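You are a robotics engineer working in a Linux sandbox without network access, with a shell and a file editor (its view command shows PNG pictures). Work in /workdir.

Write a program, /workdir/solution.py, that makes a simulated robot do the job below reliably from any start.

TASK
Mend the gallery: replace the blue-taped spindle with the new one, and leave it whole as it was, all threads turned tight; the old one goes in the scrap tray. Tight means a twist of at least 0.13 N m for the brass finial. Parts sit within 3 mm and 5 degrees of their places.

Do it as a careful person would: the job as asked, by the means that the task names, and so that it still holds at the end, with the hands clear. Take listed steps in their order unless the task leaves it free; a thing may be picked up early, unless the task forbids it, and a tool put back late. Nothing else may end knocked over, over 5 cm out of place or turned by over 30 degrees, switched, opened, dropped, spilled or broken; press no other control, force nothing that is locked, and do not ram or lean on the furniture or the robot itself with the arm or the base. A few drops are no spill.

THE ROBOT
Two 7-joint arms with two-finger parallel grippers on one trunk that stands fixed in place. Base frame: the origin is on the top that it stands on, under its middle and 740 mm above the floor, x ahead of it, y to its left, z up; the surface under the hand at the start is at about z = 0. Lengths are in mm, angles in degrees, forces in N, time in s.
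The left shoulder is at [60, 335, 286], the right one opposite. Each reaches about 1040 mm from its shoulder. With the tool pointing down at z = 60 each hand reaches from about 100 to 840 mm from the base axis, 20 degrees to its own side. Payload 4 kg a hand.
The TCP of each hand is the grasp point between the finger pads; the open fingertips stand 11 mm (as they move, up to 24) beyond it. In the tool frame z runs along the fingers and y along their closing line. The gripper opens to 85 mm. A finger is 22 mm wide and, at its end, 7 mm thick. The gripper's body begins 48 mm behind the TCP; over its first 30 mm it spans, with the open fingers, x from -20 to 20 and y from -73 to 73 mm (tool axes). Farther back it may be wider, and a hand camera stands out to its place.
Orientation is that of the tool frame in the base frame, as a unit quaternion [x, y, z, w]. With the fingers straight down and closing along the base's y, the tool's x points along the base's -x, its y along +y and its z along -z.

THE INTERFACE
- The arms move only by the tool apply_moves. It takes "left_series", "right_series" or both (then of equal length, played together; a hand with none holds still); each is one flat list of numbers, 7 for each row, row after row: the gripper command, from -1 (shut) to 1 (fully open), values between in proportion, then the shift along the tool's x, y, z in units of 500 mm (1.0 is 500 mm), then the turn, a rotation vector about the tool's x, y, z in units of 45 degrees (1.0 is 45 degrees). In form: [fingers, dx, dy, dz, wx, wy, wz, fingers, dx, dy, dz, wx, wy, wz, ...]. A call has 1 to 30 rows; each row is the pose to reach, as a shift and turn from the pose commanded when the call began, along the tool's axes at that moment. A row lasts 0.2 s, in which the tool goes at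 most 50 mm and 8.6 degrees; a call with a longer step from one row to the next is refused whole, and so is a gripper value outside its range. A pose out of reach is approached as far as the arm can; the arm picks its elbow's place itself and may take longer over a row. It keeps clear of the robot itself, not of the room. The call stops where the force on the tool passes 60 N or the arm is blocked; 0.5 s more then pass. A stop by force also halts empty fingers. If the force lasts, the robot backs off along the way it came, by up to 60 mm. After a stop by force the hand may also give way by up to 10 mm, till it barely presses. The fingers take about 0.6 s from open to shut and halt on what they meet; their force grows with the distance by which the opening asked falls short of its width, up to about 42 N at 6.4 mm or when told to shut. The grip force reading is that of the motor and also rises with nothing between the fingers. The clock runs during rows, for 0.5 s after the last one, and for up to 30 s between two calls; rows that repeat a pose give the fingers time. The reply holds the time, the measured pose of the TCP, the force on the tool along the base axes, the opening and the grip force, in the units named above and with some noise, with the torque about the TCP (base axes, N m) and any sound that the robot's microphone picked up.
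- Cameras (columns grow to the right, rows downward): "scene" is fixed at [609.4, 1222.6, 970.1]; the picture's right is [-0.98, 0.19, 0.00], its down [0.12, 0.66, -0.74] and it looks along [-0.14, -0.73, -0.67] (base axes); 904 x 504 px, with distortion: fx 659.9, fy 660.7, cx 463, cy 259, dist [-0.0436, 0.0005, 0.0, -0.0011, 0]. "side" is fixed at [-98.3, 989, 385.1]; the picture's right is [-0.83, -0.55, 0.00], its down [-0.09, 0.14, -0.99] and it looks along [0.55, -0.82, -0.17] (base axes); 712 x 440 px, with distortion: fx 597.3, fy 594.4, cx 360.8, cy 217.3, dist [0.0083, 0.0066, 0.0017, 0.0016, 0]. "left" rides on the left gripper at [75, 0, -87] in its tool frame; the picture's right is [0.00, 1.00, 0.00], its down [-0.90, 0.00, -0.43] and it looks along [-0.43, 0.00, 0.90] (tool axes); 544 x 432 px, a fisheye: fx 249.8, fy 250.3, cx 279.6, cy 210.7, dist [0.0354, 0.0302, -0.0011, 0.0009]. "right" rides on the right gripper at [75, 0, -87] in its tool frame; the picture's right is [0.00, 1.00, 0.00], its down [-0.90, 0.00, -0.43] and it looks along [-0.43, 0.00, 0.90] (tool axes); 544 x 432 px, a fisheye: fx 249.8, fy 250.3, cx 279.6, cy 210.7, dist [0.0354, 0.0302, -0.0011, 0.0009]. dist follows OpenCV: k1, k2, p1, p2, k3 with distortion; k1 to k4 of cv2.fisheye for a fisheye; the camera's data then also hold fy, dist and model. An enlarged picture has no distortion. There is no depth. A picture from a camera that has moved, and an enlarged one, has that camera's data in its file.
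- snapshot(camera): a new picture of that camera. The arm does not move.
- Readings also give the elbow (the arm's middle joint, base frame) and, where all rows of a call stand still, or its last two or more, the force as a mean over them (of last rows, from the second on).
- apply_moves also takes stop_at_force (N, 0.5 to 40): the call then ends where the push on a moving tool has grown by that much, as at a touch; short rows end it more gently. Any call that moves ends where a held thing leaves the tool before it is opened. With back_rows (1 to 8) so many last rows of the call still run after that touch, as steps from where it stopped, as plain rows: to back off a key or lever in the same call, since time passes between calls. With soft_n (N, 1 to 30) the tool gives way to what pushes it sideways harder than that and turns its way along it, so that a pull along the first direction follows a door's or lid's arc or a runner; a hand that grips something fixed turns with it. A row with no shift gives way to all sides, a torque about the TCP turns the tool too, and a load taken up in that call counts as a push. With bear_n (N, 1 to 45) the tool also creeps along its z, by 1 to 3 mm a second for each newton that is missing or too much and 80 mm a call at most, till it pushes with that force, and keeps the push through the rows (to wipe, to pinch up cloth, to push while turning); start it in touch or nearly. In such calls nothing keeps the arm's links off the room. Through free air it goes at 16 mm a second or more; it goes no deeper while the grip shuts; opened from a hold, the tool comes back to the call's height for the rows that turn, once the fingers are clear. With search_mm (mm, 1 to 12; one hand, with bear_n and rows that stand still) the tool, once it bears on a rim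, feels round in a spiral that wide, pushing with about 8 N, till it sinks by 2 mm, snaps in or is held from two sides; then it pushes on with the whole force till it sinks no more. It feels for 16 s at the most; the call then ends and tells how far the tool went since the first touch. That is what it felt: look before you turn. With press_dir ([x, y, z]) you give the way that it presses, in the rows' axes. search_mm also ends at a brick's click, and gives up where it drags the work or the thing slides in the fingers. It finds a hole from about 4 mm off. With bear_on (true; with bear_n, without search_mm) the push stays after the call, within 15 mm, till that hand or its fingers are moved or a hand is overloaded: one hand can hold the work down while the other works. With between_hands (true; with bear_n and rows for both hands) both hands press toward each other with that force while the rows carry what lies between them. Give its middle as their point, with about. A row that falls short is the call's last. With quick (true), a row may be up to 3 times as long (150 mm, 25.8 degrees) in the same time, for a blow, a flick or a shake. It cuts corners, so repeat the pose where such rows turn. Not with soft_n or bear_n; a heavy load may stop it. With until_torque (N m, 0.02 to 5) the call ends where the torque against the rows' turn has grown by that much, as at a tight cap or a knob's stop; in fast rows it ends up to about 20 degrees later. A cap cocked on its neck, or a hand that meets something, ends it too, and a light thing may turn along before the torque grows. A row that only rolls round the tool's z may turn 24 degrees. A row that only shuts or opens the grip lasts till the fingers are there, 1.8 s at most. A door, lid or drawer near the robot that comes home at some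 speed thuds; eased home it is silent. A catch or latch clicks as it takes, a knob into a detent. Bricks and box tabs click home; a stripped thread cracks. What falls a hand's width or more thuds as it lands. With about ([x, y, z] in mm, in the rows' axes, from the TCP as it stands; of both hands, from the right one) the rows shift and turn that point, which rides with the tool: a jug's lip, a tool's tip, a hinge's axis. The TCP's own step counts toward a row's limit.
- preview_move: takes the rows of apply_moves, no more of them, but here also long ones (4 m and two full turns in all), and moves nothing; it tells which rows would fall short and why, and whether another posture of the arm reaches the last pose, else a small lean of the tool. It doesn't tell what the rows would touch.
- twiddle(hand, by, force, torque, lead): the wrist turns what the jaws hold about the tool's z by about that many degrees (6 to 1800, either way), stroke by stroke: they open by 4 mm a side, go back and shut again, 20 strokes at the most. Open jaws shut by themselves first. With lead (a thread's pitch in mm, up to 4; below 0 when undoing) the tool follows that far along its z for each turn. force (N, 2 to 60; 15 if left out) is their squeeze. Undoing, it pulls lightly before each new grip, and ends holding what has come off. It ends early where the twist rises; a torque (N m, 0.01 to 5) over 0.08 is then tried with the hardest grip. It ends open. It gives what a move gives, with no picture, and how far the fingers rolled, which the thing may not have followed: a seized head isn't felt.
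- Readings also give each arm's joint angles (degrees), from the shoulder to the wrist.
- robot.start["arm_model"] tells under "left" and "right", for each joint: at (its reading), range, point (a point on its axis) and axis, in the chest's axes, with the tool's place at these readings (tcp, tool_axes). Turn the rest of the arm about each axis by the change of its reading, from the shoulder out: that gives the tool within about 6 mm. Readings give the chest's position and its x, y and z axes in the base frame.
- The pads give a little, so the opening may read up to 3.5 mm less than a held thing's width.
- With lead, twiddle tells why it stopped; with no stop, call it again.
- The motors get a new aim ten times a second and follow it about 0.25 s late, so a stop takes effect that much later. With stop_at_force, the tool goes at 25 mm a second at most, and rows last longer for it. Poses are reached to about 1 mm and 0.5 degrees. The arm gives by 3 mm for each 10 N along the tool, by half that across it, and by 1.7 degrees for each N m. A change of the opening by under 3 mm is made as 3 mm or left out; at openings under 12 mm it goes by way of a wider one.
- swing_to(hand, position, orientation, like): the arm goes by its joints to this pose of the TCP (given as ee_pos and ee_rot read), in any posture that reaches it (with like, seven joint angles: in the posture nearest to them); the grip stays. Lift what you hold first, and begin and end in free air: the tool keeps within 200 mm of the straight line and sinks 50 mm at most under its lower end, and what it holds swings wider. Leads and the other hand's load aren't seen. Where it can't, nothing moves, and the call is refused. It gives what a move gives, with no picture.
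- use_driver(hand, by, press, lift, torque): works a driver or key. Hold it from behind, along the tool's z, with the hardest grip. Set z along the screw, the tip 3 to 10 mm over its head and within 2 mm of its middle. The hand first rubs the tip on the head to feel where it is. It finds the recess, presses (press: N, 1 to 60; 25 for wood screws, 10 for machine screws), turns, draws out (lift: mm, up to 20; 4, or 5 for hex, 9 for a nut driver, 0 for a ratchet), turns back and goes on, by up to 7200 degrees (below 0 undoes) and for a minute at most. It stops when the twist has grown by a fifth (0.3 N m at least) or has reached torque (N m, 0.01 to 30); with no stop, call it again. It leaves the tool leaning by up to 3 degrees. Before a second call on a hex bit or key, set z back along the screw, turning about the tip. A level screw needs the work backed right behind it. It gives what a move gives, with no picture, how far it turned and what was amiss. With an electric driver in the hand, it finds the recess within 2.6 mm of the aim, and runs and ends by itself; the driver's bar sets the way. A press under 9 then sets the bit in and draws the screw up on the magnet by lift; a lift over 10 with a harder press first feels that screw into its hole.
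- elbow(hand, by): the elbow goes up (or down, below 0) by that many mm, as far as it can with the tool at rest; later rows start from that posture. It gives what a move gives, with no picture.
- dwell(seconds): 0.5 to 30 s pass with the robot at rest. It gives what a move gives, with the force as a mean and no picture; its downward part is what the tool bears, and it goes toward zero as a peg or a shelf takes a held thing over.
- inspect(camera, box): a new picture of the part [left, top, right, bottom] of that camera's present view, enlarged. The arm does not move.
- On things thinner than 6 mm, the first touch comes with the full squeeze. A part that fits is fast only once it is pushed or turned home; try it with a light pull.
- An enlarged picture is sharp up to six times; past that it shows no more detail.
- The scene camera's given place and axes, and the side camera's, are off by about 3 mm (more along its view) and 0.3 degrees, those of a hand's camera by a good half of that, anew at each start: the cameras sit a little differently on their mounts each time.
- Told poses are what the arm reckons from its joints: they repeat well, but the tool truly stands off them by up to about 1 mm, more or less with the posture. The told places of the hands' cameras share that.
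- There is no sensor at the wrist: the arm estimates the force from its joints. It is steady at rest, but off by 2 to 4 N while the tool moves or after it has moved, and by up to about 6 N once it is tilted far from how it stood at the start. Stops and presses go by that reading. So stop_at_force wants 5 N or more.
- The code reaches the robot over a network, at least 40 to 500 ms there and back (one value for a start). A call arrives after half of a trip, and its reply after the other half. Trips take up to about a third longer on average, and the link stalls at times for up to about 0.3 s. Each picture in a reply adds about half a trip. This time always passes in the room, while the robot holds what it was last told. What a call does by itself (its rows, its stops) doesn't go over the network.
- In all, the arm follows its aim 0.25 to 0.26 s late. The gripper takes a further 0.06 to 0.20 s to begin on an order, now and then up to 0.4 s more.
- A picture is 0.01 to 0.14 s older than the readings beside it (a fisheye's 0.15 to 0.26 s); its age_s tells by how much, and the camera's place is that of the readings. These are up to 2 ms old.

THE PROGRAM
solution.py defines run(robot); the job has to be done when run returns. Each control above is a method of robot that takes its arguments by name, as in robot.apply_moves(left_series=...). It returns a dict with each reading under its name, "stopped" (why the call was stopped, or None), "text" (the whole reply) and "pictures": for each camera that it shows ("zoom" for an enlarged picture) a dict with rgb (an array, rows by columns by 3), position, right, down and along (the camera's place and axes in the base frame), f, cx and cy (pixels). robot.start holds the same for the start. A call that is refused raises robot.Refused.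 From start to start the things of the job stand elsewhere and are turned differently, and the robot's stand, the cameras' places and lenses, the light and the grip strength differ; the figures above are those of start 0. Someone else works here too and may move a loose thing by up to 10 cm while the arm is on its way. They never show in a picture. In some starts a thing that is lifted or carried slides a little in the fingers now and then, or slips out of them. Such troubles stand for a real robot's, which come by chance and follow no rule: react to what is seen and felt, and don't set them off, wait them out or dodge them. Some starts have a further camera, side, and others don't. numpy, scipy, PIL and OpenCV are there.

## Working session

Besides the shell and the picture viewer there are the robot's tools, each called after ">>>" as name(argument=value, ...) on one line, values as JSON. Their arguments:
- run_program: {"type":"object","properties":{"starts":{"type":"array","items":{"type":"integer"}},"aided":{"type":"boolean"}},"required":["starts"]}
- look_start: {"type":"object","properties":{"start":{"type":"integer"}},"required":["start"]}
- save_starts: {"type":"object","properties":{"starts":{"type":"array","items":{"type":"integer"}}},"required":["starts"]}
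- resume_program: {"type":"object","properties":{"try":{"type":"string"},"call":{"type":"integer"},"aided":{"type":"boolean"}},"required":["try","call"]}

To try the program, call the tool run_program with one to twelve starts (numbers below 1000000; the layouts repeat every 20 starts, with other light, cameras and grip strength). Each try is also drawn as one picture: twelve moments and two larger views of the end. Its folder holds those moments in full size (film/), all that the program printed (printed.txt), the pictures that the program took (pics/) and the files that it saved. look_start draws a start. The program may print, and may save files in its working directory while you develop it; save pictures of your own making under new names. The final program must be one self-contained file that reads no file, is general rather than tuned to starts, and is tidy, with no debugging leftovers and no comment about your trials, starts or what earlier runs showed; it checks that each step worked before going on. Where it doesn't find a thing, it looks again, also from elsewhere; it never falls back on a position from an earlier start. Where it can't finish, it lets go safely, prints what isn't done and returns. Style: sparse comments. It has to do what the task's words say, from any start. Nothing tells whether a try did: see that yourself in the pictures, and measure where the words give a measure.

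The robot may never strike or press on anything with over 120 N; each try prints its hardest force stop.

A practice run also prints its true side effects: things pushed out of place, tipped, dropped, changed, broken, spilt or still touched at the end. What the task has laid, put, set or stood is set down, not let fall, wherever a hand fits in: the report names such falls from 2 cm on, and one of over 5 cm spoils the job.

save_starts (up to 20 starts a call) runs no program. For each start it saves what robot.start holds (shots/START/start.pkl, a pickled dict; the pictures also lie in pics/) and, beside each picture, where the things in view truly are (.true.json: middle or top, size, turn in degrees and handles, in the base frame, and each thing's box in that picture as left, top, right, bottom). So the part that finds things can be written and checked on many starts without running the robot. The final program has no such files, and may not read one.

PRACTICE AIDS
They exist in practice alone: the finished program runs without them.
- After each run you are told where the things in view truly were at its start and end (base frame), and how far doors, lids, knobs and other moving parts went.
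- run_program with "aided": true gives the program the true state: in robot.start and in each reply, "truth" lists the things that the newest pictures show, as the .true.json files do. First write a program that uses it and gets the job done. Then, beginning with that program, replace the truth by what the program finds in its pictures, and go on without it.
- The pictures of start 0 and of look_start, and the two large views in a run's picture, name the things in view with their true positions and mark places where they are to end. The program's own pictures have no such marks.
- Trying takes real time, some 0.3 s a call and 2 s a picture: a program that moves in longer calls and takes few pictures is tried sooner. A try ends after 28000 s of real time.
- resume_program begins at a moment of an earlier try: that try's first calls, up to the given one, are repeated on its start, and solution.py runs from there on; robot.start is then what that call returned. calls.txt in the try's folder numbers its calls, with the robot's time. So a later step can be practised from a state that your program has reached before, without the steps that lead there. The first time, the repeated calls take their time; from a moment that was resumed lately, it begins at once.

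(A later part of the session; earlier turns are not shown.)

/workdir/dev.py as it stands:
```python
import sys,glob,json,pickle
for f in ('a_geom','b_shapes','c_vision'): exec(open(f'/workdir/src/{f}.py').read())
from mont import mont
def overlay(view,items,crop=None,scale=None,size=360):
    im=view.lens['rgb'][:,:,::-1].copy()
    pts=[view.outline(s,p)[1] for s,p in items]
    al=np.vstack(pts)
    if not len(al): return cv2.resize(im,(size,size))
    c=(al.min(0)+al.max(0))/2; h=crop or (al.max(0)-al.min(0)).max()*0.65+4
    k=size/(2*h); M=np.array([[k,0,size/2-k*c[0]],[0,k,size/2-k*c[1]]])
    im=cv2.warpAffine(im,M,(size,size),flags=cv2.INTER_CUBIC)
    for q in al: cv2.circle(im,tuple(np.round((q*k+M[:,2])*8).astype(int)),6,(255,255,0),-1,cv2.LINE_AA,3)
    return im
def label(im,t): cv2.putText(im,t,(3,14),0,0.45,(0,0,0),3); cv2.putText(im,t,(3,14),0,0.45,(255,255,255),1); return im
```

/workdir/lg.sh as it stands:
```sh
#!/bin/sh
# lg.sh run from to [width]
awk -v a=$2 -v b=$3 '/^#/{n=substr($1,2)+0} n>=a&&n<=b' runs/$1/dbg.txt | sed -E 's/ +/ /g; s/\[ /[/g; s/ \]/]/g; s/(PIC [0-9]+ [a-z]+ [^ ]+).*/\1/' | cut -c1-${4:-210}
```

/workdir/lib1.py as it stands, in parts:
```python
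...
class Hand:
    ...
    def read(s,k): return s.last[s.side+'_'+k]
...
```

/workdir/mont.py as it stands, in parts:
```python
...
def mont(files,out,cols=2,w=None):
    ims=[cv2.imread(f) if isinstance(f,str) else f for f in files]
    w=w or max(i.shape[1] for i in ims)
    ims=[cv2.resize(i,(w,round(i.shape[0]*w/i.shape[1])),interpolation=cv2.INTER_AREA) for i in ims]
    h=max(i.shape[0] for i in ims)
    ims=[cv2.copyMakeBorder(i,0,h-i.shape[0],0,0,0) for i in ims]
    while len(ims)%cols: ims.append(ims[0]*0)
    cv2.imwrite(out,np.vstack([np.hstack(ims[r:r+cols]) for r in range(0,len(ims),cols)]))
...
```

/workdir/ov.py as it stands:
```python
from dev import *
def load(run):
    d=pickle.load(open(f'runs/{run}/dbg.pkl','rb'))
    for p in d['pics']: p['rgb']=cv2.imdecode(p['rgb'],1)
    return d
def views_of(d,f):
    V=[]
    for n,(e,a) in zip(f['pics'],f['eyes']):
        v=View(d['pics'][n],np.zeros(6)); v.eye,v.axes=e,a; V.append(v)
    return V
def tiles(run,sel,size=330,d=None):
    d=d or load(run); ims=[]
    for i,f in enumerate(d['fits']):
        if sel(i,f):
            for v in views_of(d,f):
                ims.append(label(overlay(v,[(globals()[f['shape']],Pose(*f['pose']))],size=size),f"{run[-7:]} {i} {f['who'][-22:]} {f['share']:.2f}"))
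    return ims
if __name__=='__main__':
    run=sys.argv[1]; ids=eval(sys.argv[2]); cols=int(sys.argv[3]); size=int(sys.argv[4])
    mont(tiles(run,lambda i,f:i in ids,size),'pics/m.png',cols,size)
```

>>> run_program(starts=[13,6,7])

```text
start 13: the program ran to its end; ended at 1357 s after 501 calls; force stops 1, the hardest at 60 N; side effects: none; picture: runs/032_start13/film.png
truly, at the start (base frame, mm): spindle middle [366.0, 340.0, 76.0], turned -180.0 degrees; spindle middle [322.0, 340.0, 76.0], turned -180.0 degrees; spindle middle [513.0, 348.0, 67.0], turned -167.0 degrees; spindle middle [234.0, 340.0, 76.0], turned -180.0 degrees; top rail middle [300.0, 340.0, 128.0], turned 180.0 degrees; brass finial middle [412.0, 340.0, 155.0], turned -180.0 degrees; brass finial middle [188.0, 340.0, 155.0], turned -180.0 degrees; blue-taped spindle middle [278.0, 340.0, 76.0], turned -180.0 degrees; scrap tray top [630.0, 338.0, 4.0], turned -176.0 degrees; broad diamond middle [420.0, 75.0, 10.0], turned -83.0 degrees; broad diamond middle [325.0, 28.0, 10.0], turned -86.0 degrees; broad diamond middle [420.0, -20.0, 10.0], turned -99.0 degrees; parquetry leaflet middle [589.0, -40.0, 133.0], turned -90.0 degrees; broad diamond middle [230.0, 75.0, 10.0], turned -96.0 degrees; broad diamond middle [230.0, -20.0, 10.0], turned -82.0 degrees; gallery base middle [300.0, 340.0, 77.0], turned -180.0 degrees
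truly, at the end (base frame, mm): spindle middle [366.0, 339.0, 76.0], turned 180.0 degrees; spindle middle [322.0, 340.0, 76.0], turned -177.0 degrees; spindle middle [219.0, 426.0, 9.0], turned -6.0 degrees; spindle middle [234.0, 341.0, 76.0], turned 179.0 degrees; top rail middle [300.0, 340.0, 128.0], turned 180.0 degrees; brass finial middle [188.0, 341.0, 155.0], turned -17.0 degrees; brass finial middle [412.0, 339.0, 155.0], turned 134.0 degrees; blue-taped spindle middle [621.0, 338.0, 12.0], turned 3.0 degrees; scrap tray top [629.0, 338.0, 4.0], turned -176.0 degrees; gallery base middle [300.0, 340.0, 77.0], turned 180.0 degrees; spindle block middle [512.0, 348.0, 11.0], turned -168.0 degrees; slim diamond middle [420.0, -380.0, 10.0], turned -99.0 degrees; scrap tray middle [629.0, 338.0, 18.0], turned -176.0 degrees; ten-sided frame middle [285.0, -200.0, 12.0], turned -90.0 degrees; slim diamond middle [325.0, -428.0, 10.0], turned -86.0 degrees; broad diamond middle [420.0, 75.0, 10.0], turned -83.0 degrees
FAILED bring near finial | the near finial slipped out of the fingers | t 392.8 #121
INJECT rail (0, -170, 100)
FAILED bring rail | stopped in row 21 (left hand): the force on the tool passed its limit at 60 N (the readings are from after the stop); the commanded pose is now the me | t 584.2 #212
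FAILED see_rail_home rail | the rail is not where it should be | t 615.2 #227
FAILED bring rail | the rail does not go onto its studs | t 676.6 #259
FAILED see_rail_home rail | the rail is not where it should be | t 705.9 #274
FAILED bring near finial | the near finial is held askew | t 1029.6 #393
FAILED measure_on_post near finial | the near finial is not where it should be | t 1062.1 #407

start 6: the program ran to its end; ended at 968 s after 414 calls; force stops 0; side effects: none; picture: runs/032_start6/film.png
truly, at the start (base frame, mm): spindle middle [416.0, 290.0, 76.0], turned -180.0 degrees; spindle middle [372.0, 290.0, 76.0], turned -180.0 degrees; spindle middle [543.0, 353.0, 67.0], turned 176.0 degrees; spindle middle [284.0, 290.0, 76.0], turned -180.0 degrees; top rail middle [350.0, 290.0, 128.0], turned 180.0 degrees; brass finial middle [462.0, 290.0, 155.0], turned -180.0 degrees; brass finial middle [238.0, 290.0, 155.0], turned -180.0 degrees; blue-taped spindle middle [328.0, 290.0, 76.0], turned -180.0 degrees; scrap tray top [664.0, 249.0, 4.0], turned -171.0 degrees; broad diamond middle [470.0, 25.0, 10.0], turned -83.0 degrees; parquetry leaflet middle [639.0, -90.0, 133.0], turned -90.0 degrees; broad diamond middle [375.0, -22.0, 10.0], turned -86.0 degrees; broad diamond middle [470.0, -70.0, 10.0], turned -99.0 degrees; broad diamond middle [280.0, 25.0, 10.0], turned -96.0 degrees; gallery base middle [350.0, 290.0, 77.0], turned -180.0 degrees; broad diamond middle [280.0, -70.0, 10.0], turned -82.0 degrees
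truly, at the end (base frame, mm): spindle middle [415.0, 289.0, 76.0], turned 179.0 degrees; spindle middle [371.0, 290.0, 76.0], turned 180.0 degrees; spindle middle [327.0, 290.0, 76.0], turned 176.0 degrees; spindle middle [283.0, 291.0, 76.0], turned 180.0 degrees; top rail middle [349.0, 290.0, 128.0], turned 180.0 degrees; brass finial middle [461.0, 289.0, 155.0], turned -135.0 degrees; brass finial middle [237.0, 291.0, 155.0], turned 125.0 degrees; blue-taped spindle middle [671.0, 251.0, 12.0], turned 12.0 degrees; scrap tray top [665.0, 249.0, 4.0], turned -171.0 degrees; gallery base middle [349.0, 290.0, 77.0], turned 180.0 degrees; spindle block middle [543.0, 353.0, 11.0], turned 176.0 degrees; ten-sided frame middle [335.0, -250.0, 12.0], turned -90.0 degrees; slim diamond middle [375.0, -478.0, 10.0], turned -86.0 degrees; slim diamond middle [470.0, -430.0, 10.0], turned -99.0 degrees; scrap tray middle [665.0, 249.0, 18.0], turned -171.0 degrees
INJECT rail (0, -170, 130)
FAILED bring rail | a pose is out of reach | t 376.2 #138
FAILED bring rail | there is no free place on the bench for the rail | t 467.1 #198
FAILED see_rail_home rail | the rail is not where it should be | t 477.4 #204
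FAILED bring rail | there is no free place on the bench for the rail | t 490.7 #217
FAILED see_rail_home rail | the rail is not where it should be | t 501.0 #223
FAILED bring near finial | the near finial is held askew | t 747.4 #331
FAILED measure_on_post near finial | the near finial is not where it should be | t 772.4 #345

start 7: the program ran to its end; ended at 1201 s after 528 calls; force stops 0; side effects: none; picture: runs/032_start7/film.png
truly, at the start (base frame, mm): spindle middle [366.0, 390.0, 76.0], turned -180.0 degrees; spindle middle [322.0, 390.0, 76.0], turned -180.0 degrees; spindle middle [438.0, 305.0, 67.0], turned -180.0 degrees; spindle middle [234.0, 390.0, 76.0], turned -180.0 degrees; top rail middle [300.0, 390.0, 128.0], turned 180.0 degrees; brass finial middle [412.0, 390.0, 155.0], turned -180.0 degrees; brass finial middle [188.0, 390.0, 155.0], turned -180.0 degrees; blue-taped spindle middle [278.0, 390.0, 76.0], turned -180.0 degrees; scrap tray top [627.0, 374.0, 4.0], turned -176.0 degrees; broad diamond middle [420.0, 30.0, 10.0], turned -99.0 degrees; broad diamond middle [325.0, 78.0, 10.0], turned -86.0 degrees; parquetry leaflet middle [589.0, 10.0, 133.0], turned -90.0 degrees; broad diamond middle [420.0, 125.0, 10.0], turned -83.0 degrees; broad diamond middle [230.0, 30.0, 10.0], turned -82.0 degrees; gallery base middle [300.0, 390.0, 77.0], turned -180.0 degrees; broad diamond middle [230.0, 125.0, 10.0], turned -96.0 degrees
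truly, at the end (base frame, mm): spindle middle [365.0, 390.0, 76.0], turned -180.0 degrees; spindle middle [321.0, 390.0, 76.0], turned -180.0 degrees; spindle middle [277.0, 390.0, 76.0], turned -180.0 degrees; spindle middle [233.0, 390.0, 76.0], turned -180.0 degrees; top rail middle [294.0, 449.0, 15.0], turned 178.0 degrees; brass finial middle [336.0, 291.0, 20.0], turned 156.0 degrees; brass finial middle [265.0, 175.0, 20.0], turned 121.0 degrees; blue-taped spindle middle [625.0, 378.0, 12.0], turned 4.0 degrees; scrap tray top [627.0, 374.0, 4.0], turned -176.0 degrees; gallery base middle [299.0, 390.0, 77.0], turned -180.0 degrees; spindle block middle [438.0, 305.0, 11.0], turned -180.0 degrees; broad diamond middle [420.0, 125.0, 10.0], turned -83.0 degrees; slim diamond middle [325.0, -378.0, 10.0], turned -86.0 degrees; slim diamond middle [420.0, -330.0, 10.0], turned -99.0 degrees; scrap tray middle [627.0, 374.0, 18.0], turned -176.0 degrees; slim diamond middle [420.0, -425.0, 10.0], turned -83.0 degrees
INJECT rail (4, 3, 175)
FAILED bring rail | the rail slipped out of the fingers | t 551.8 #213
FAILED see_rail_home rail | the rail is not where it should be | t 563.9 #219
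FAILED bring rail | the rail is not between the fingers | t 625.7 #247
FAILED see_rail_home rail | the rail is not where it should be | t 638.4 #253
FAILED bring rail | the rail lies out of reach | t 696.9 #283
FAILED see_rail_home rail | the rail is not where it should be | t 708.0 #289
FAILED bring rail | the rail lies out of reach | t 774.7 #323
FAILED see_rail_home rail | the rail is not where it should be | t 785.2 #329
FAILED bring rail | the rail is not between the fingers | t 856.6 #362
FAILED see_rail_home rail | the rail is not where it should be | t 869.4 #368
FAILED bring rail | the rail is not where it should be | t 983.2 #423
FAILED see_rail_home rail | the rail is not where it should be | t 993.2 #429
FAILED bring rail | the rail is not between the fingers | t 1069.4 #465
FAILED see_rail_home rail | the rail is not where it should be | t 1081.8 #471
FAILED bring rail | the rail lies out of reach | t 1179.9 #519
FAILED see_rail_home rail | the rail is not where it should be | t 1197.3 #527
Stopped: the rail is not where it should be. Not done: put the rail back, put on the far finial, tighten the far finial, put on the near finial, tighten the near finial, leave the old spindle in the tray
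```

```bash
cd /workdir && cat > q.sh <<'E'
#!/bin/sh
# q.sh run from to [width]: condensed log
./lg.sh $1 $2 $3 ${4:-150} | grep -v "PIC\|settle\|search_bench \[\|back_off\|measure_on_posts \[" | awk '!/FIT/ || /share (0\.[5-9]|1)/ || !/share/'
E
chmod +x q.sh; ./q.sh 032_start7 213 283 175
```

```text
FAILED bring rail | the rail slipped out of the fingers | t 551.8 #213
FAILED see_rail_home rail | the rail is not where it should be | t 563.9 #219
#220 567.1 measure_posts [307.3 389.6 224.9] e [-0. -0.1 -0.1] yaw 0.3 [-0.2 -0.2] F [-0.7, -1.2, 0.6] Mz -0.02 w 85.1 0.0 j [-3 -1 11 124 0 57 13] 
 FIT 100 measure_posts POST [186.65 388.56 121.] d [-0.69 -0.11 0.] rot [0. 0. 0.] share 0.99
 FIT 101 measure_posts POST [411.31 390.55 121.] d [-0.03 -0.04 0.] rot [0. 0. 0.] share 0.87
 FIT 103 search_bench/pose_at_rest RAIL [288.48 511.97 15.] d [8.48 -11.03 0.] rot [0. 0. 0.13] share 0.57
#240 PREVIEW every row is in reach
#241 607.9 pick_up/reach_in [304.4 505.2 215.4] e [-0.3 0.2 0.4] yaw 0.0 [-23.5 -0.2] F [-0.4, -0.5, 1.2] Mz -0.04 w 30.4 0.2 j [-17 21 11 104 7 77 25] 
#243 619.0 pick_up/reach_in/feel [304.9 505.3 25.9] e [0.2 0.3 0.4] yaw 0.1 [-23.5 -0.4] F [-0.4, -0.5, 3.0] Mz -0.08 w 30.4 0.0 j [-19 43 10 114 6 46 22] 
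#245 621.6 pick_up/take/grip [305.3 505.4 26.1] e [0.6 0.4 0.6] yaw 0.1 [-23.4 -0.2] F [1.1, 0.5, 1.0] Mz 0.0 w 0.0 25.3 j [-19 43 10 114 6 46 22] 
FAILED bring rail | the rail is not between the fingers | t 625.7 #247
FAILED see_rail_home rail | the rail is not where it should be | t 638.4 #253
#254 641.6 measure_posts [306.8 390.1 224.9] e [-0.5 0.5 -0.1] yaw 0.5 [0.2 0.] F [-1.1, -1.0, 0.5] Mz -0.01 w 85.1 0.2 j [-16 -1 -2 124 0 57 14] 
 FIT 110 measure_posts POST [187.05 388.67 121.] d [-0.27 0.1 0.] rot [0. 0. 0.] share 0.99
 FIT 111 measure_posts POST [411.27 390.62 121.] d [-0.05 0.07 0.] rot [0. 0. 0.] share 0.90
 FIT 119 search_bench/pose_at_rest RAIL [293.96 456.38 15.] d [-4.59 1.4 0.] rot [0. 0. 2.62] share 0.93
 FIT 120 search_bench/pose_at_rest RAIL [293.64 455.75 15.03] d [-0.32 -0.63 0.03] rot [-0.06 -0.19 0.01] share 0.93
FAILED bring rail | the rail lies out of reach | t 696.9 #283
```

```bash
cd /workdir && python3 - <<'E'
from ov import *
d=load('032_start7')
ims=tiles('032_start7',lambda i,f:i in(103,119),400,d)
ids=[i for i,p in enumerate(d['pics']) if 'search_bench' in p['who'] and 219<p['call']<240 and p.get('model')=='fisheye']
ims+=[d['pics'][i]['rgb'][...,::-1].copy() for i in ids[:2]]
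mont(ims,'pics/m.png',3,400)
E
./q.sh 032_start6 136 260 140 | grep -v "reserve_spot\|measure_posts"
```

```text
#136 373.9 park/hover [350.2 59.5 145.4] e [0. 0. 0.] yaw -0.6 [1.2 57.] F [-0.6, 0.9, -0.6] Mz -0.31 w 30.0 33.1 j [87 90 70 57 -5 117 -23]
#136 373.9 park/hover [350.2 59.5 145.4] e [0. 0. 0.] yaw -0.6 [1.2 57.] F [-0.6, 0.9, -0.6] Mz -0.31 w 30.0 33.1 j [87 90 70 57 -5 117 -23]
FAILED bring rail | a pose is out of reach | t 376.2 #138
#139 377.3 straighten/swing [349.5 55.1 248.8] e [0. 0. 0.] yaw -2.2 [2.8 56.9] F [-0.4, -0.6, -0.9] Mz -0.27 w 42.2 0.2 j [89 80 69 60 6 11
#143 382.5 take_out_old/scrap_old/straighten/swing [358.2 290. 349.7] e [0.8 0.5 -0.3] yaw -0.2 [-0.2 0.1] F [-2.3, 1.3, -1.0] Mz -0.19 w 85
#144 SWING 388.2 [3.5, 2.2, 5.1, 95.2, -0.4, 82.5, 1.8] None
#145 393.0 take_out_old/scrap_old/pull_old [325.1 346. 153.8] e [-0.8 0.9 -0.8] yaw 90.2 [-0.1 -46.8] F [-1.1, 2.3, 1.8] Mz -0.19 w 27.7 0.1
 FIT 67 take_out_old/scrap_old/pull_old SPINDLE [326.55 287.95 23.] d [0.62 -0.68 0.] rot [0. 0. 0.] share 0.78
#147 394.2 take_out_old/scrap_old/pull_old/reach_in [326.1 345.2 155.1] e [-0.4 0.3 0.2] yaw 90.2 [0. -46.7] F [-0.8, 1.7, 1.3] Mz -0.09 w 2
#148 397.7 take_out_old/scrap_old/pull_old/reach_in/feel [326.5 300.5 122.3] e [-0. 1.1 -0.7] yaw 90.2 [-0.1 -46.8] F [0.8, 1.4, 0.3] Mz -0.
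#152 402.6 take_out_old/scrap_old/pull_old/take/grip [326.5 300. 122.5] e [-0. 0.6 -0.5] yaw 90.1 [0.1 -47.] F [0.5, 2.1, 0.7] Mz -0.26 w 14
#153 404.1 take_out_old/scrap_old/pull_old/draw_out/feel [326.8 299.2 142.6] e [0.3 -0.2 -0.4] yaw 90.1 [0.1 -47.] F [-0.9, 2.0, 0.4] Mz -0.
#154 407.3 scrap/find_tray [562.9 258.8 329.9] e [-0. -0. -0.1] yaw 90.0 [0.2 -0.1] F [-0.7, 2.5, 1.0] Mz -0.17 w 14.9 33.7 j [14 27 11 67 -
#157 414.7 take_out_old/scrap_old/scrap/hover [655.9 295.1 73.3] e [0. 0. -0.] yaw -81.4 [5. -32.4] F [0.4, 1.6, -0.4] Mz -0.23 w 14.9 34.0 
#159 418.2 take_out_old/scrap_old/scrap/set_down/feel [656. 295.3 30.1] e [0.1 0.2 -0.] yaw -81.4 [5. -32.4] F [-1.4, 2.4, 0.4] Mz -0.08 w 1
#160 419.3 take_out_old/scrap_old/scrap/set_down/let_go/grip [656.1 295.2 30.] e [0.2 0.1 -0.1] yaw -81.4 [5. -32.4] F [-1.2, 2.2, -0.2] Mz 
#161 421.0 take_out_old/scrap_old/scrap/set_down/let_go [652. 320.9 67.] e [-0.1 0.4 -0.1] yaw -81.4 [5. -32.4] F [0.6, 1.5, 0.2] Mz -0.3 w 
#163 428.7 scrap_old/see_scrapped/find_tray [563.1 259.5 329.9] e [0.2 0.7 -0.1] yaw 90.1 [-0.1 0.1] F [0.2, 1.4, 1.0] Mz -0.09 w 85.1 0.0 j
#166 430.1 pull_spare/find_spare [517.8 268.4 320.] e [-0.1 -0.4 0.] yaw 90.0 [0. 0.2] F [0.4, 1.7, -0.9] Mz -0.21 w 85.1 0.1 j [12 21 7 78 
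 FIT 68 pull_spare/find_spare/spare_in SPINDLE [541.39 351.67 14.] d [5.39 1.67 0.] rot [0. 0. 0.] share 0.86
#168 432.4 pull_spare [541.1 352.3 164.1] e [-0.3 0.6 0.1] yaw 89.8 [-0.1 0.2] F [-0.2, 1.7, 0.9] Mz -0.05 w 38.3 0.0 j [1 31 6 92 -4 57 -84
 FIT 69 pull_spare SPINDLE [542.84 351.9 14.] d [1.45 0.24 0.] rot [-0.44 -0.21 0.] share 0.99
#170 433.5 pull_spare/reach_in [542.4 352.7 164.3] e [-0.1 0. 0.3] yaw 89.8 [0. 0.2] F [-0.2, 1.6, 0.5] Mz -0.16 w 28.4 0.0 j [1 31 6 92 -4 
#171 436.7 pull_spare/reach_in/feel [542.1 353. 112.9] e [-0.4 0.3 -0.1] yaw 89.8 [-0.1 0.2] F [-1.0, 1.4, -0.3] Mz -0.14 w 28.4 0.1 j [1 36
#173 438.8 pull_spare/take/grip [542.1 353. 113.] e [-0.4 0.3 0.] yaw 89.8 [0. 0.2] F [-0.9, 1.5, -0.1] Mz -0.15 w 14.5 33.9 j [1 36 6 95 -4
 FIT 70 pull_spare/take SPINDLE [542.33 352.44 14.] d [-0.51 0.54 0.] rot [0. 0. 0.08] share 0.63
#175 440.5 pull_spare/draw_out/feel [542.3 352.9 133.2] e [-0.2 0.2 0.2] yaw 89.8 [0. 0.2] F [0.5, 1.6, -0.1] Mz -0.22 w 14.5 33.4 j [2 34 6
#176 444.0 fit_spare [325.8 288.5 175.3] e [-0.3 0.1 0.3] yaw 90.0 [-0.2 0.4] F [0.6, 1.4, 0.6] Mz -0.21 w 14.5 33.2 j [11 6 3 128 0 46 -99]
 FIT 71 fit_spare/seat/locate/check_load SPINDLE [325.65 288.3 76.66] d [0.05 -0.06 0.36] rot [0.03 -0.4 0.03] share 0.76
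 FIT 72 fit_spare/seat/locate/check_load SPINDLE [325.64 282.77 70.42] d [0.03 1.32 -6.13] rot [0.45 -0.01 0.01] share 0.52
 FIT 73 fit_spare/seat/locate/check_load SPINDLE [325.67 288.31 75.9] d [0.06 -6.95 -0.63] rot [-2.57 -0.21 -0.06] share 0.60
 FIT 74 fit_spare/seat/locate/check_load SPINDLE [325.29 279.35 74.53] d [-0.32 8.18 -3.3] rot [-0.9 0.08 -0.13] share 0.50
 MOVED True [-0.8 0.2 99.] slant 0.6 hold [-0.9 0.3 98.6]
 FIT 76 fit_spare/seat/locate/measure_socket SOCKET [326.7 288.38 31.] d [0.78 -0.24 0.] rot [0. 0. 0.] share 1.00
#181 448.7 fit_spare/seat/feel [327.2 288.6 122.] e [-0.3 0.3 -0.] yaw 90.1 [-0.5 0.3] F [0.1, 1.1, 1.1] Mz -0.09 w 14.5 34.2 j [11 14 3 133
#182 449.8 fit_spare/seat/let_go/grip [327.2 288.6 121.9] e [-0.3 0.3 -0.1] yaw 90.1 [-0.5 0.3] F [0.3, 1.0, 0.6] Mz -0.1 w 28.1 0.1 j [11 1
#183 451.4 fit_spare/seat/let_go [327.4 288.5 167.] e [-0.6 0.7 0.] yaw 90.1 [-0.5 0.3] F [0.5, 0.9, -0.1] Mz -0.25 w 28.1 0.2 j [12 8 3 129
#184 453.1 see_fitted [325.3 289.2 173.2] e [-0.6 0.6 0.2] yaw 90.2 [-0.1 0.2] F [-0.9, 0.6, 0.6] Mz -0.11 w 85.1 0.1 j [12 6 3 128 0 45 -99
 FIT 77 see_fitted SPINDLE [326.53 288.13 22.71] d [0.6 -0.49 -0.29] rot [-0.43 -0.19 0.] share 0.99
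FAILED bring rail | there is no free place on the bench for the rail | t 467.1 #198
FAILED see_rail_home rail | the rail is not where it should be | t 477.4 #204
FAILED bring rail | there is no free place on the bench for the rail | t 490.7 #217
FAILED see_rail_home rail | the rail is not where it should be | t 501.0 #223
 FIT 94 search_bench/pose_at_rest RAIL [348.69 111.08 0.] d [-1.31 -0.92 0.] rot [0. 0. 0.29] share 0.83
 FIT 96 search_bench/pose_at_rest RAIL [349.7 110.21 -1.12] d [1.01 -0.87 -1.12] rot [-1.59 -0.12 0.] share 0.83
#236 PREVIEW every row is in reach
#237 522.2 pick_up/reach_in [357.1 112.9 215.] e [0.6 0.2 0.] yaw 11.5 [-0.1 0.1] F [-0.6, 1.5, -0.4] Mz -0.13 w 46.5 0.1 j [40 14 5 108 -1 
#239 532.9 pick_up/reach_in/feel [356.7 112.6 22.7] e [0.2 -0.1 -0.3] yaw 11.6 [-0.1 0.2] F [-1.1, 1.7, 1.6] Mz -0.09 w 46.5 0.0 j [39 36 4 
#241 535.1 pick_up/take/grip [356.6 113. 23.7] e [0.1 0.3 0.7] yaw 11.5 [0. 0.] F [-1.0, 1.9, 4.2] Mz -0.25 w 30.0 33.8 j [39 36 4 122 -5 22
 FIT 97 pick_up/take RAIL_FRONT [349.16 111.9 0.] d [0.47 0.82 0.] rot [0. 0. 0.06] share 0.65
#244 538.0 fit_rail [355.3 198.3 192.7] e [-0.2 0.4 0.] yaw 0.5 [0.2 -0.1] F [-1.2, 1.4, -1.0] Mz -0.07 w 30.0 33.8 j [30 10 8 118 -2 51 -22
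 FIT 99 fit_rail/check_load RAIL_FRONT [348.74 198.47 165.37] d [0.85 -0.12 -3.6] rot [-0. -0.49 0.09] share 1.00
 FIT 100 fit_rail/check_load RAIL_FRONT [348.73 198.47 165.41] d [2.49 -0.11 -4.14] rot [0.03 -4.47 0.1] share 1.00
 FIT 101 fit_rail/check_load RAIL_FRONT [348.74 198.47 165.32] d [-0.82 -0.14 -3.19] rot [-0.03 3.48 0.09] share 1.00
 FIT 102 fit_rail/check_load RAIL_FRONT [348.73 198.47 165.48] d [4.85 -0.1 -5.14] rot [0.08 -10.41 0.11] share 1.00
 MOVED True [-7.5 -0.4 23.7] slant -0.5 hold [-6.7 -0.3 27.3]
#246 539.7 fit_rail [354.4 288.5 196.2] e [-0.5 0.4 -0.] yaw -0.1 [-0.3 0.1] F [-0.3, 1.0, -1.1] Mz -0.21 w 30.0 33.9 j [19 7 13 122 -2 52 -
 FIT 104 fit_rail/hole_shift RAIL_HOLE [348.11 288.46 147.83] d [0.04 -0.19 -0.] rot [0. 0. 0.] share 1.00
#249 541.9 fit_rail/feel [354.7 288.4 164.6] e [-0.2 0.3 -0.6] yaw -0.1 [-0.3 0.1] F [0.0, 2.5, -0.1] Mz -0.03 w 30.0 33.6 j [18 11 12 125 -
 FIT 105 fit_rail/hole_shift RAIL_HOLE [347.76 288.29 137.33] d [-0.11 -0.45 -0.] rot [0. 0. 0.] share 1.00
#251 544.0 fit_rail/feel [354.9 288.1 147.6] e [0. 0. -0.] yaw -0.1 [-0.7 0.1] F [0.3, 1.1, -0.6] Mz -0.12 w 30.0 33.4 j [18 13 12 126 -4 42
#252 545.2 fit_rail/let_go/grip [355.1 288.1 147.6] e [0.2 0. -0.] yaw -0.2 [-0.7 0.1] F [-0.1, 1.3, 0.8] Mz -0.14 w 46.5 0.0 j [18 13 12 12
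#253 546.8 fit_rail/let_go [354.7 288.1 192.8] e [-0.6 0.1 0.2] yaw -0.2 [-0.7 0.1] F [0.0, 0.9, -0.6] Mz -0.07 w 46.5 0.0 j [19 8 12 122 -2
 FIT 106 see_rail_home/measure_on_posts RAIL [347.53 288.32 120.24] d [-0.44 -0.02 -0.76] rot [-0. -0.16 -0.14] share 0.93
```

View /workdir/pics/m.png

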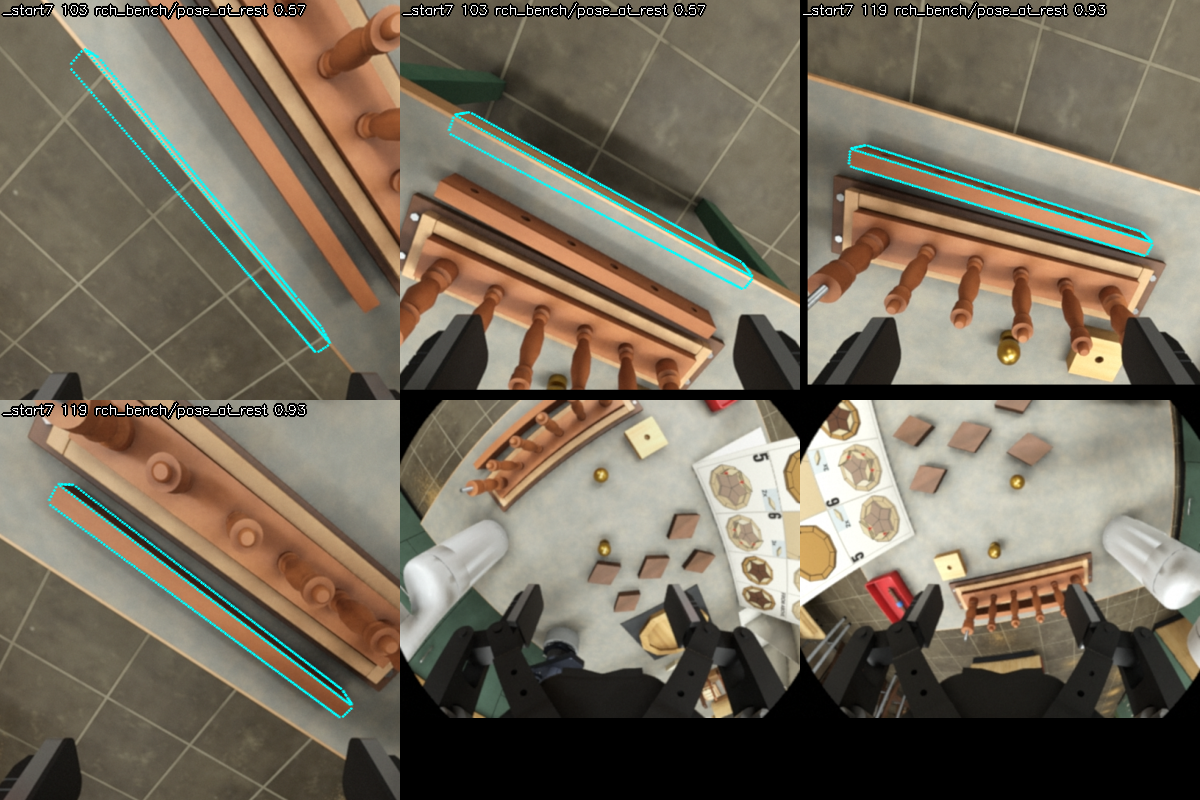

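```bash
cd /workdir && python3 - <<'E'
import glob,re
tot={}
for f in sorted(glob.glob('runs/*/dbg.txt')):
    L=open(f).read().split('\n'); inj=False; last=None; lifts=0; ev=[]
    for i,l in enumerate(L):
        if l.startswith('INJECT'): inj=True
        m=re.match(r'#(\d+) ([\d.]+) (\S+) \[([^\]]*)\]',l)
        if m:
            if re.search(r'take/grip',m[3]): last=(float(m[2]),m[4],m[3]); lifts+=1
            if 'held thing left' in l and not inj and last: ev.append((last[2].split('/')[-3] if last[2].count('/')>1 else last[2],m[3][-22:],round(float(m[2])-last[0],1),' '.join(m[4].split())))
        if 'slipped out' in l: inj=False
    for e in ev: print(f[5:-8],lifts,e)
E
./q.sh 032_start13 383 407 150 | head -30
```

```text
019_start25 2 ('take', 'al/free_spot/look_from', 6.5, '297.2 205.1 289.8')
021_start27 8 ('lift_finial', 'park/hover', 6.8, '334.9 290.3 170.4')
022_start25 13 ('pick_up', 'place_finial', 3.3, '382.7 253.3 225.4')
022_start25 13 ('pick_up', 'back_off', 2.2, '376.1 59.6 148.5')
023_start2 16 ('pick_up', 'lace_finial/raise_over', 1.8, '329.5 234.1 160.9')
024_start2 11 ('pick_up', 'park/reserve_spot', 33.2, '301.8 366.1 259.5')
024_start9 13 ('pick_up', 'lace_finial/raise_over', 2.3, '338. 139.4 172.6')
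024_start9 13 ('pick_up', 'back_off', 1.9, '443.1 147.2 118.2')
025_start2 6 ('pick_up', 'fit_rail', 1.7, '307.7 279.3 176.8')
025_start35 9 ('lift_rail', 'park/hover', 2.8, '355.8 287.7 184.4')
030_start2 3 ('pick_up', 'fit_rail', 1.7, '312.7 286.3 157.4')
032_start13 11 ('lift_finial', 'park/hover', 9.5, '228.2 228.4 225.7')
 FIT 192 search_bench/pose_at_rest FINIAL [548.06 291.33 11.] d [4.02 4.58 0.] rot [0. 0. 2.64] share 0.50
 FIT 193 search_bench/pose_at_rest FINIAL [562.13 288.42 11.] d [8.13 4.34 0.] rot [0. 0. 4.42] share 0.96
 FIT 194 search_bench/pose_at_rest FINIAL [572.79 291.59 11.] d [8.83 4.84 0.] rot [-0. -0. -1.7] share 0.54
 FIT 195 search_bench/pose_at_rest FINIAL [582.07 300.7 11.] d [10.82 6.66 0.] rot [-0. -0. -1.57] share 0.51
 FIT 202 search_bench/pose_at_rest FINIAL [562.14 288.8 10.47] d [0.01 0.38 -0.53] rot [2.7 -5.8 -0.64] share 0.97
#385 PREVIEW every row is in reach
#386 1009.4 pick_up/reach_in [557.2 308.7 214.5] e [0.2 0.7 -0.5] yaw -175.4 [14.7 1.5] F [-0.2, -1.7, -0.5] Mz 0.1 w 54.2 0.0 j [-20 25 -33 100 24 47
#388 1020.8 pick_up/reach_in/feel [556.8 309. 25.1] e [-0.2 1. -1.3] yaw -175.4 [14.6 1.5] F [-0.3, -2.4, -0.1] Mz 0.04 w 54.2 0.0 j [-5 42 -13 112 43
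#391 1025.8 pick_up/take/grip [556.9 308.4 26.] e [-0.1 0.4 -0.4] yaw -175.4 [14.7 1.2] F [-1.1, -2.7, -1.0] Mz 0.09 w 41.2 30.4 j [-6 42 -14 112 42 1
 FIT 203 pick_up/take FINIAL [561.16 289.19 11.] d [-0.98 0.77 0.] rot [0. 0. -1.54] share 0.83
FAILED bring near finial | the near finial is held askew | t 1029.6 #393
#394 1035.8 park/reserve_spot [281.5 249. 259.9] e [0.2 0.1 -0.1] yaw 0.7 [0.1 0.] F [0.1, -2.4, 1.1] Mz 0.06 w 41.2 30.2 j [0 -6 -17 122 -2 65 -17] 
#396 1041.5 park/hover [331.1 142.8 69.6] e [-0.5 1. 0.2] yaw -89.3 [-0.4 31.3] F [-1.9, -1.7, 0.8] Mz -0.47 w 40.9 31.2 j [35 46 -26 105 37 69 5] 
 FIT 205 park/check_load FINIAL [350.72 149.25 55.9] d [0.23 -1.02 -0.26] rot [0.8 0.19 -0.18] share 0.86
 FIT 206 park/check_load FINIAL [350.72 149.29 55.9] d [0.25 -1.9 -0.8] rot [0.13 0.24 -0.26] share 0.88
 FIT 207 park/check_load FINIAL [350.72 149.14 55.93] d [0.22 -0.18 0.24] rot [0.92 0.14 -0.11] share 0.84
 FIT 208 park/check_load FINIAL [350.73 149.38 55.88] d [0.27 -3.12 -1.74] rot [-2.6 0.28 -0.35] share 0.88
 FIT 209 park/check_load FINIAL [350.75 148.55 56.13] d [0.24 0.72 1.02] rot [-1.18 0.04 -0.02] share 0.82
 MOVED True [1.3 -19.5 15.2] slant -34.3 hold [2.3 -19.7 14.9]
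#398 1043.9 park [331.4 142.4 68.8] e [-0.2 0.6 -0.6] yaw -89.3 [-0.7 32.1] F [-1.8, -1.8, 0.7] Mz -0.4 w 40.9 31.0 j [36 47 -26 104 37 70 5] 
#399 1047.6 park/set_down/feel [331.5 142.5 24.9] e [-0.1 0.7 -0.] yaw -89.3 [-0.4 32.3] F [-2.6, -1.8, 1.9] Mz -0.43 w 40.9 31.2 j [37 52 -24 105 40 
#400 1049.0 park/set_down/let_go/grip [331.6 142.6 24.9] e [0. 0.8 -0.] yaw -89.2 [-0.4 32.3] F [-2.5, -1.7, 1.2] Mz -0.44 w 52.7 0.0 j [37 52 -24 105
#401 1050.7 park/set_down/let_go [332.1 116.5 62.4] e [0.3 0. 0.3] yaw -89.2 [-0.5 32.1] F [-1.9, -0.7, 0.3] Mz -0.34 w 52.7 0.0 j [38 49 -26 100 36 7
#402 1054.3 measure_on_post [188.6 338.2 216.9] e [0. 0.1 -0.1] yaw -53.7 [0.1 0.1] F [1.2, -1.0, 1.5] Mz 0.11 w 85.2 0.1 j [-5 -20 -1 140 0 61 58] 
#404 1058.8 measure_on_post [188.7 338.4 216.9] e [0.1 0.3 -0.1] yaw 56.2 [0.3 0.] F [0.3, -1.1, 0.2] Mz 0.05 w 85.2 0.1 j [-40 -22 -21 139 -9 62 -32]
FAILED measure_on_post near finial | the near finial is not where it should be | t 1062.1 #407
```

```bash
cd /workdir; wc -l src/*; cat src/a_geom.py src/b_shapes.py
```

```text
   81 src/a_geom.py
  117 src/b_shapes.py
  391 src/c_vision.py
  163 src/d_arm.py
  689 src/e_job.py
   72 src/z_debug.py
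 1513 total
"""Replace the blue-taped spindle of the gallery, with the left arm and its camera."""
import math
from collections import namedtuple
from contextlib import suppress
from itertools import combinations, product

import cv2
import numpy as np
from scipy.optimize import least_squares
from scipy.spatial.transform import Rotation

X, Y, UP = np.eye(3)
Pose = namedtuple('Pose', 'p R')


class Trouble(Exception):
    """A step did not work."""


def vec(*values):
    return np.array(values, float)


def grid(xs, ys, zs=(0,)):
    return np.array(list(product(xs, ys, zs)), float)


def unit(v):
    return v / (np.linalg.norm(v, axis=-1, keepdims=True) + 1e-12)


def spin(rotvec):
    return Rotation.from_rotvec(rotvec, degrees=True).as_matrix()


def rotvec(R):
    return Rotation.from_matrix(R).as_rotvec(degrees=True)


def azimuth(v):
    return math.degrees(math.atan2(v[1], v[0]))


def at_height(p, z):
    return vec(p[0], p[1], z)


def apart(a, b):
    """Distance on the level."""
    return np.linalg.norm((a - b)[..., :2], axis=-1)


def nearest_turn(angle, to, period=360):
    return to + (angle - to + period / 2) % period - period / 2


def upright(p, yaw=0.0):
    return Pose(np.array(p, float), spin(UP * yaw))


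def place(pose, points):
    return pose.p + points @ pose.R.T


def compose(a, b):
    return Pose(a.p + a.R @ b.p, a.R @ b.R)


def inverse(a):
    return Pose(-a.R.T @ a.p, a.R.T)


def down(yaw, lean=0.0):
    """Tool pointing down, its camera toward `yaw`, its body leaning that way by `lean`."""
    return spin(UP * yaw) @ np.diag([1.0, -1.0, -1.0]) @ spin(-Y * lean)


def heading(R):
    q = Rotation.from_matrix(R @ down(0).T).as_quat()
    return math.degrees(2 * math.atan2(q[2], q[3]))


# ---------------------------------------------------------------- shapes

class Lathe:
    """A turned part, given by (z, radius) corners from foot to top."""

    def __init__(self, *corners):
        self.corners = np.array(corners, float)
        self.length = self.corners[-1, 0]
        line = np.vstack([[self.corners[0, 0], 0], self.corners, [self.length, 0]])
        rows, before = [], None
        for a, b in zip(line, line[1:]):
            slope = math.atan2(a[1] - b[1], b[0] - a[0])
            if before is not None:
                rows += [(*a, s) for s in np.linspace(before, slope, 6)]
            rows += [(*c, slope) for c in np.linspace(a, b, 2 + int(np.linalg.norm(b - a)))]
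            before = slope
        z, r, slope = np.array(rows).T[:, :, None]
        around = np.linspace(0, 2 * np.pi, 73)[None]
        cos, sin, one = np.cos(around), np.sin(around), np.ones_like(around)
        self.skin = np.stack([r * cos, r * sin, z * one], -1)
        self.normals = np.stack([np.cos(slope) * cos, np.cos(slope) * sin, np.sin(slope) * one], -1)
        self.hull = self.skin[::3, ::6].reshape(-1, 3)

    def contains(self, points):
        radius = np.interp(points[..., 2], *self.corners.T, left=0, right=0)
        return np.hypot(points[..., 0], points[..., 1]) < radius

    def outline(self, eye):
        """Points of the silhouette seen from `eye`, and its tangents there."""
        facing = np.sum((eye - self.skin) * self.normals, -1)
        both = np.concatenate([self.skin, self.normals], -1)
        found = []
        for f, g in ((facing, both), (facing.T, both.swapaxes(0, 1))):
            flips = f[:-1] * f[1:] < 0
            share = (f[:-1][flips] / (f[:-1][flips] - f[1:][flips]))[:, None]
            found.append(g[:-1][flips] * (1 - share) + g[1:][flips] * share)
        points, normals = np.hsplit(np.vstack(found), 2)
        keep = np.unique(np.round(points / 0.8), axis=0, return_index=True)[1]
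        points, normals, rays = points[keep], unit(normals[keep]), unit(points[keep] - eye)
        along = np.arange(-self.length, self.length, 0.7)[:, None, None]
        free = ~self.contains(points + 0.4 * normals + along * rays).any(0)
        return points[free], np.cross(normals, rays)[free]


class Edges:
    """Fixed edges: points with their tangents."""

    def __init__(self, points, tangents):
        self.points, self.tangents = points, tangents

    def outline(self, eye):
        return self.points, self.tangents


class Group:
    def __init__(self, *members):
        self.members = members

    def outline(self, eye):
        return [np.vstack(part) for part in zip(*[member.outline(eye) for member in self.members])]


class Box:
    """A box on z = 0; an edge shows where one of its two faces does."""

    def __init__(self, length, width, height):
        self.hull = grid((-length / 2, length / 2), (-width / 2, width / 2), (0, height))
        edges = Group(*[line(a, b) for a, b in combinations(self.hull, 2) if np.sum(a != b) == 1])
        self.points, self.tangents = edges.outline(None)
        self.faces = np.sign(self.points - self.hull.mean(0)) * (self.tangents == 0)

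    def outline(self, eye):
        seen = ((eye - self.points) * self.faces > 0).any(1)
        return self.points[seen], self.tangents[seen]


def circle(centre, radius):
    angles = np.linspace(0, 2 * np.pi, 40, endpoint=False)
    out = np.outer(np.cos(angles), X) + np.outer(np.sin(angles), Y)
    return Edges(np.add(centre, radius * out), np.cross(UP, out))


def line(a, b):
    points = np.linspace(a, b, int(math.dist(a, b) / 2))[1:-1]
    return Edges(points, 0 * points + unit(np.subtract(b, a)))


def hand_points(gap):
    """Points on the fingers, the gripper's body and its camera, in the tool frame."""
    fingers = grid((-11, 11), np.outer((-1, 1), (gap / 2 + 2, gap / 2 + 10)).flat, (22, 0, -20, -40))
    body = grid((-24, 24), range(-72, 73, 12), (-48, -90))
    return np.vstack([fingers, body, grid((58, 92), (-20, 0, 20), (-70, -105))])


WRIST = np.vstack([circle((0, 0, z), 45).points[::4] for z in range(-120, -271, -30)])
POST_X = 112.0
SLOTS = (-66.0, -22.0, 22.0, 66.0)
BASE_TOP, POST_TOP, RAIL_TOP, STUD_TOP, GALLERY_CLEAR = 31.0, 121.0, 135.0, 144.0, 192.0
TENON, SPINDLE_FOOT, BLOCK_FOOT = 8.0, 23.0, 14.0
BALL = 26.0 * UP
THREAD_TURNS, PITCH = 6, 1.0
FINIAL_LEAN = 8.0

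FINIAL = Lathe((0, 11), (11, 11), (11.01, 6), (14, 6), (18, 11.5), (22, 13), (30, 13), (36, 9.7), (40, 2.8))
SPINDLE = Lathe((0, 3), (1, 4), (8, 4), (8.01, 7.5), (15, 7.5), (17, 5), (20.3, 6.8), (21.7, 6.8), (25, 4.9),
                (33.5, 5.9), (43.5, 7.9), (61.5, 7.9), (72, 5.9), (80.2, 4.9), (83.5, 6.8), (85, 6.8),
                (88.2, 5), (90.3, 7.5), (98, 7.5), (98.01, 4), (105, 4), (106, 3))
POST = Group(Lathe((0, 2.9), (22, 2.9), (23, 2)), circle((0, 0, 0), 11))
STUD_END = Group(Lathe((14, 2.9), (22, 2.9), (23, 2)), circle((0, 0, 23), 2))
RAIL = Box(270, 30, 14)
RAIL_HOLE = circle((POST_X, 0, 14), 3.63)
RAIL_FRONT = Group(RAIL, RAIL_HOLE)
RAIL_SOCKET = circle((SLOTS[-1], 0, 14), 4.4)
RAIL_ON_EDGE = Pose(vec(0, 7, 15), spin(90 * X))
SOCKET = circle((0, 0, 0), 4.4)
```

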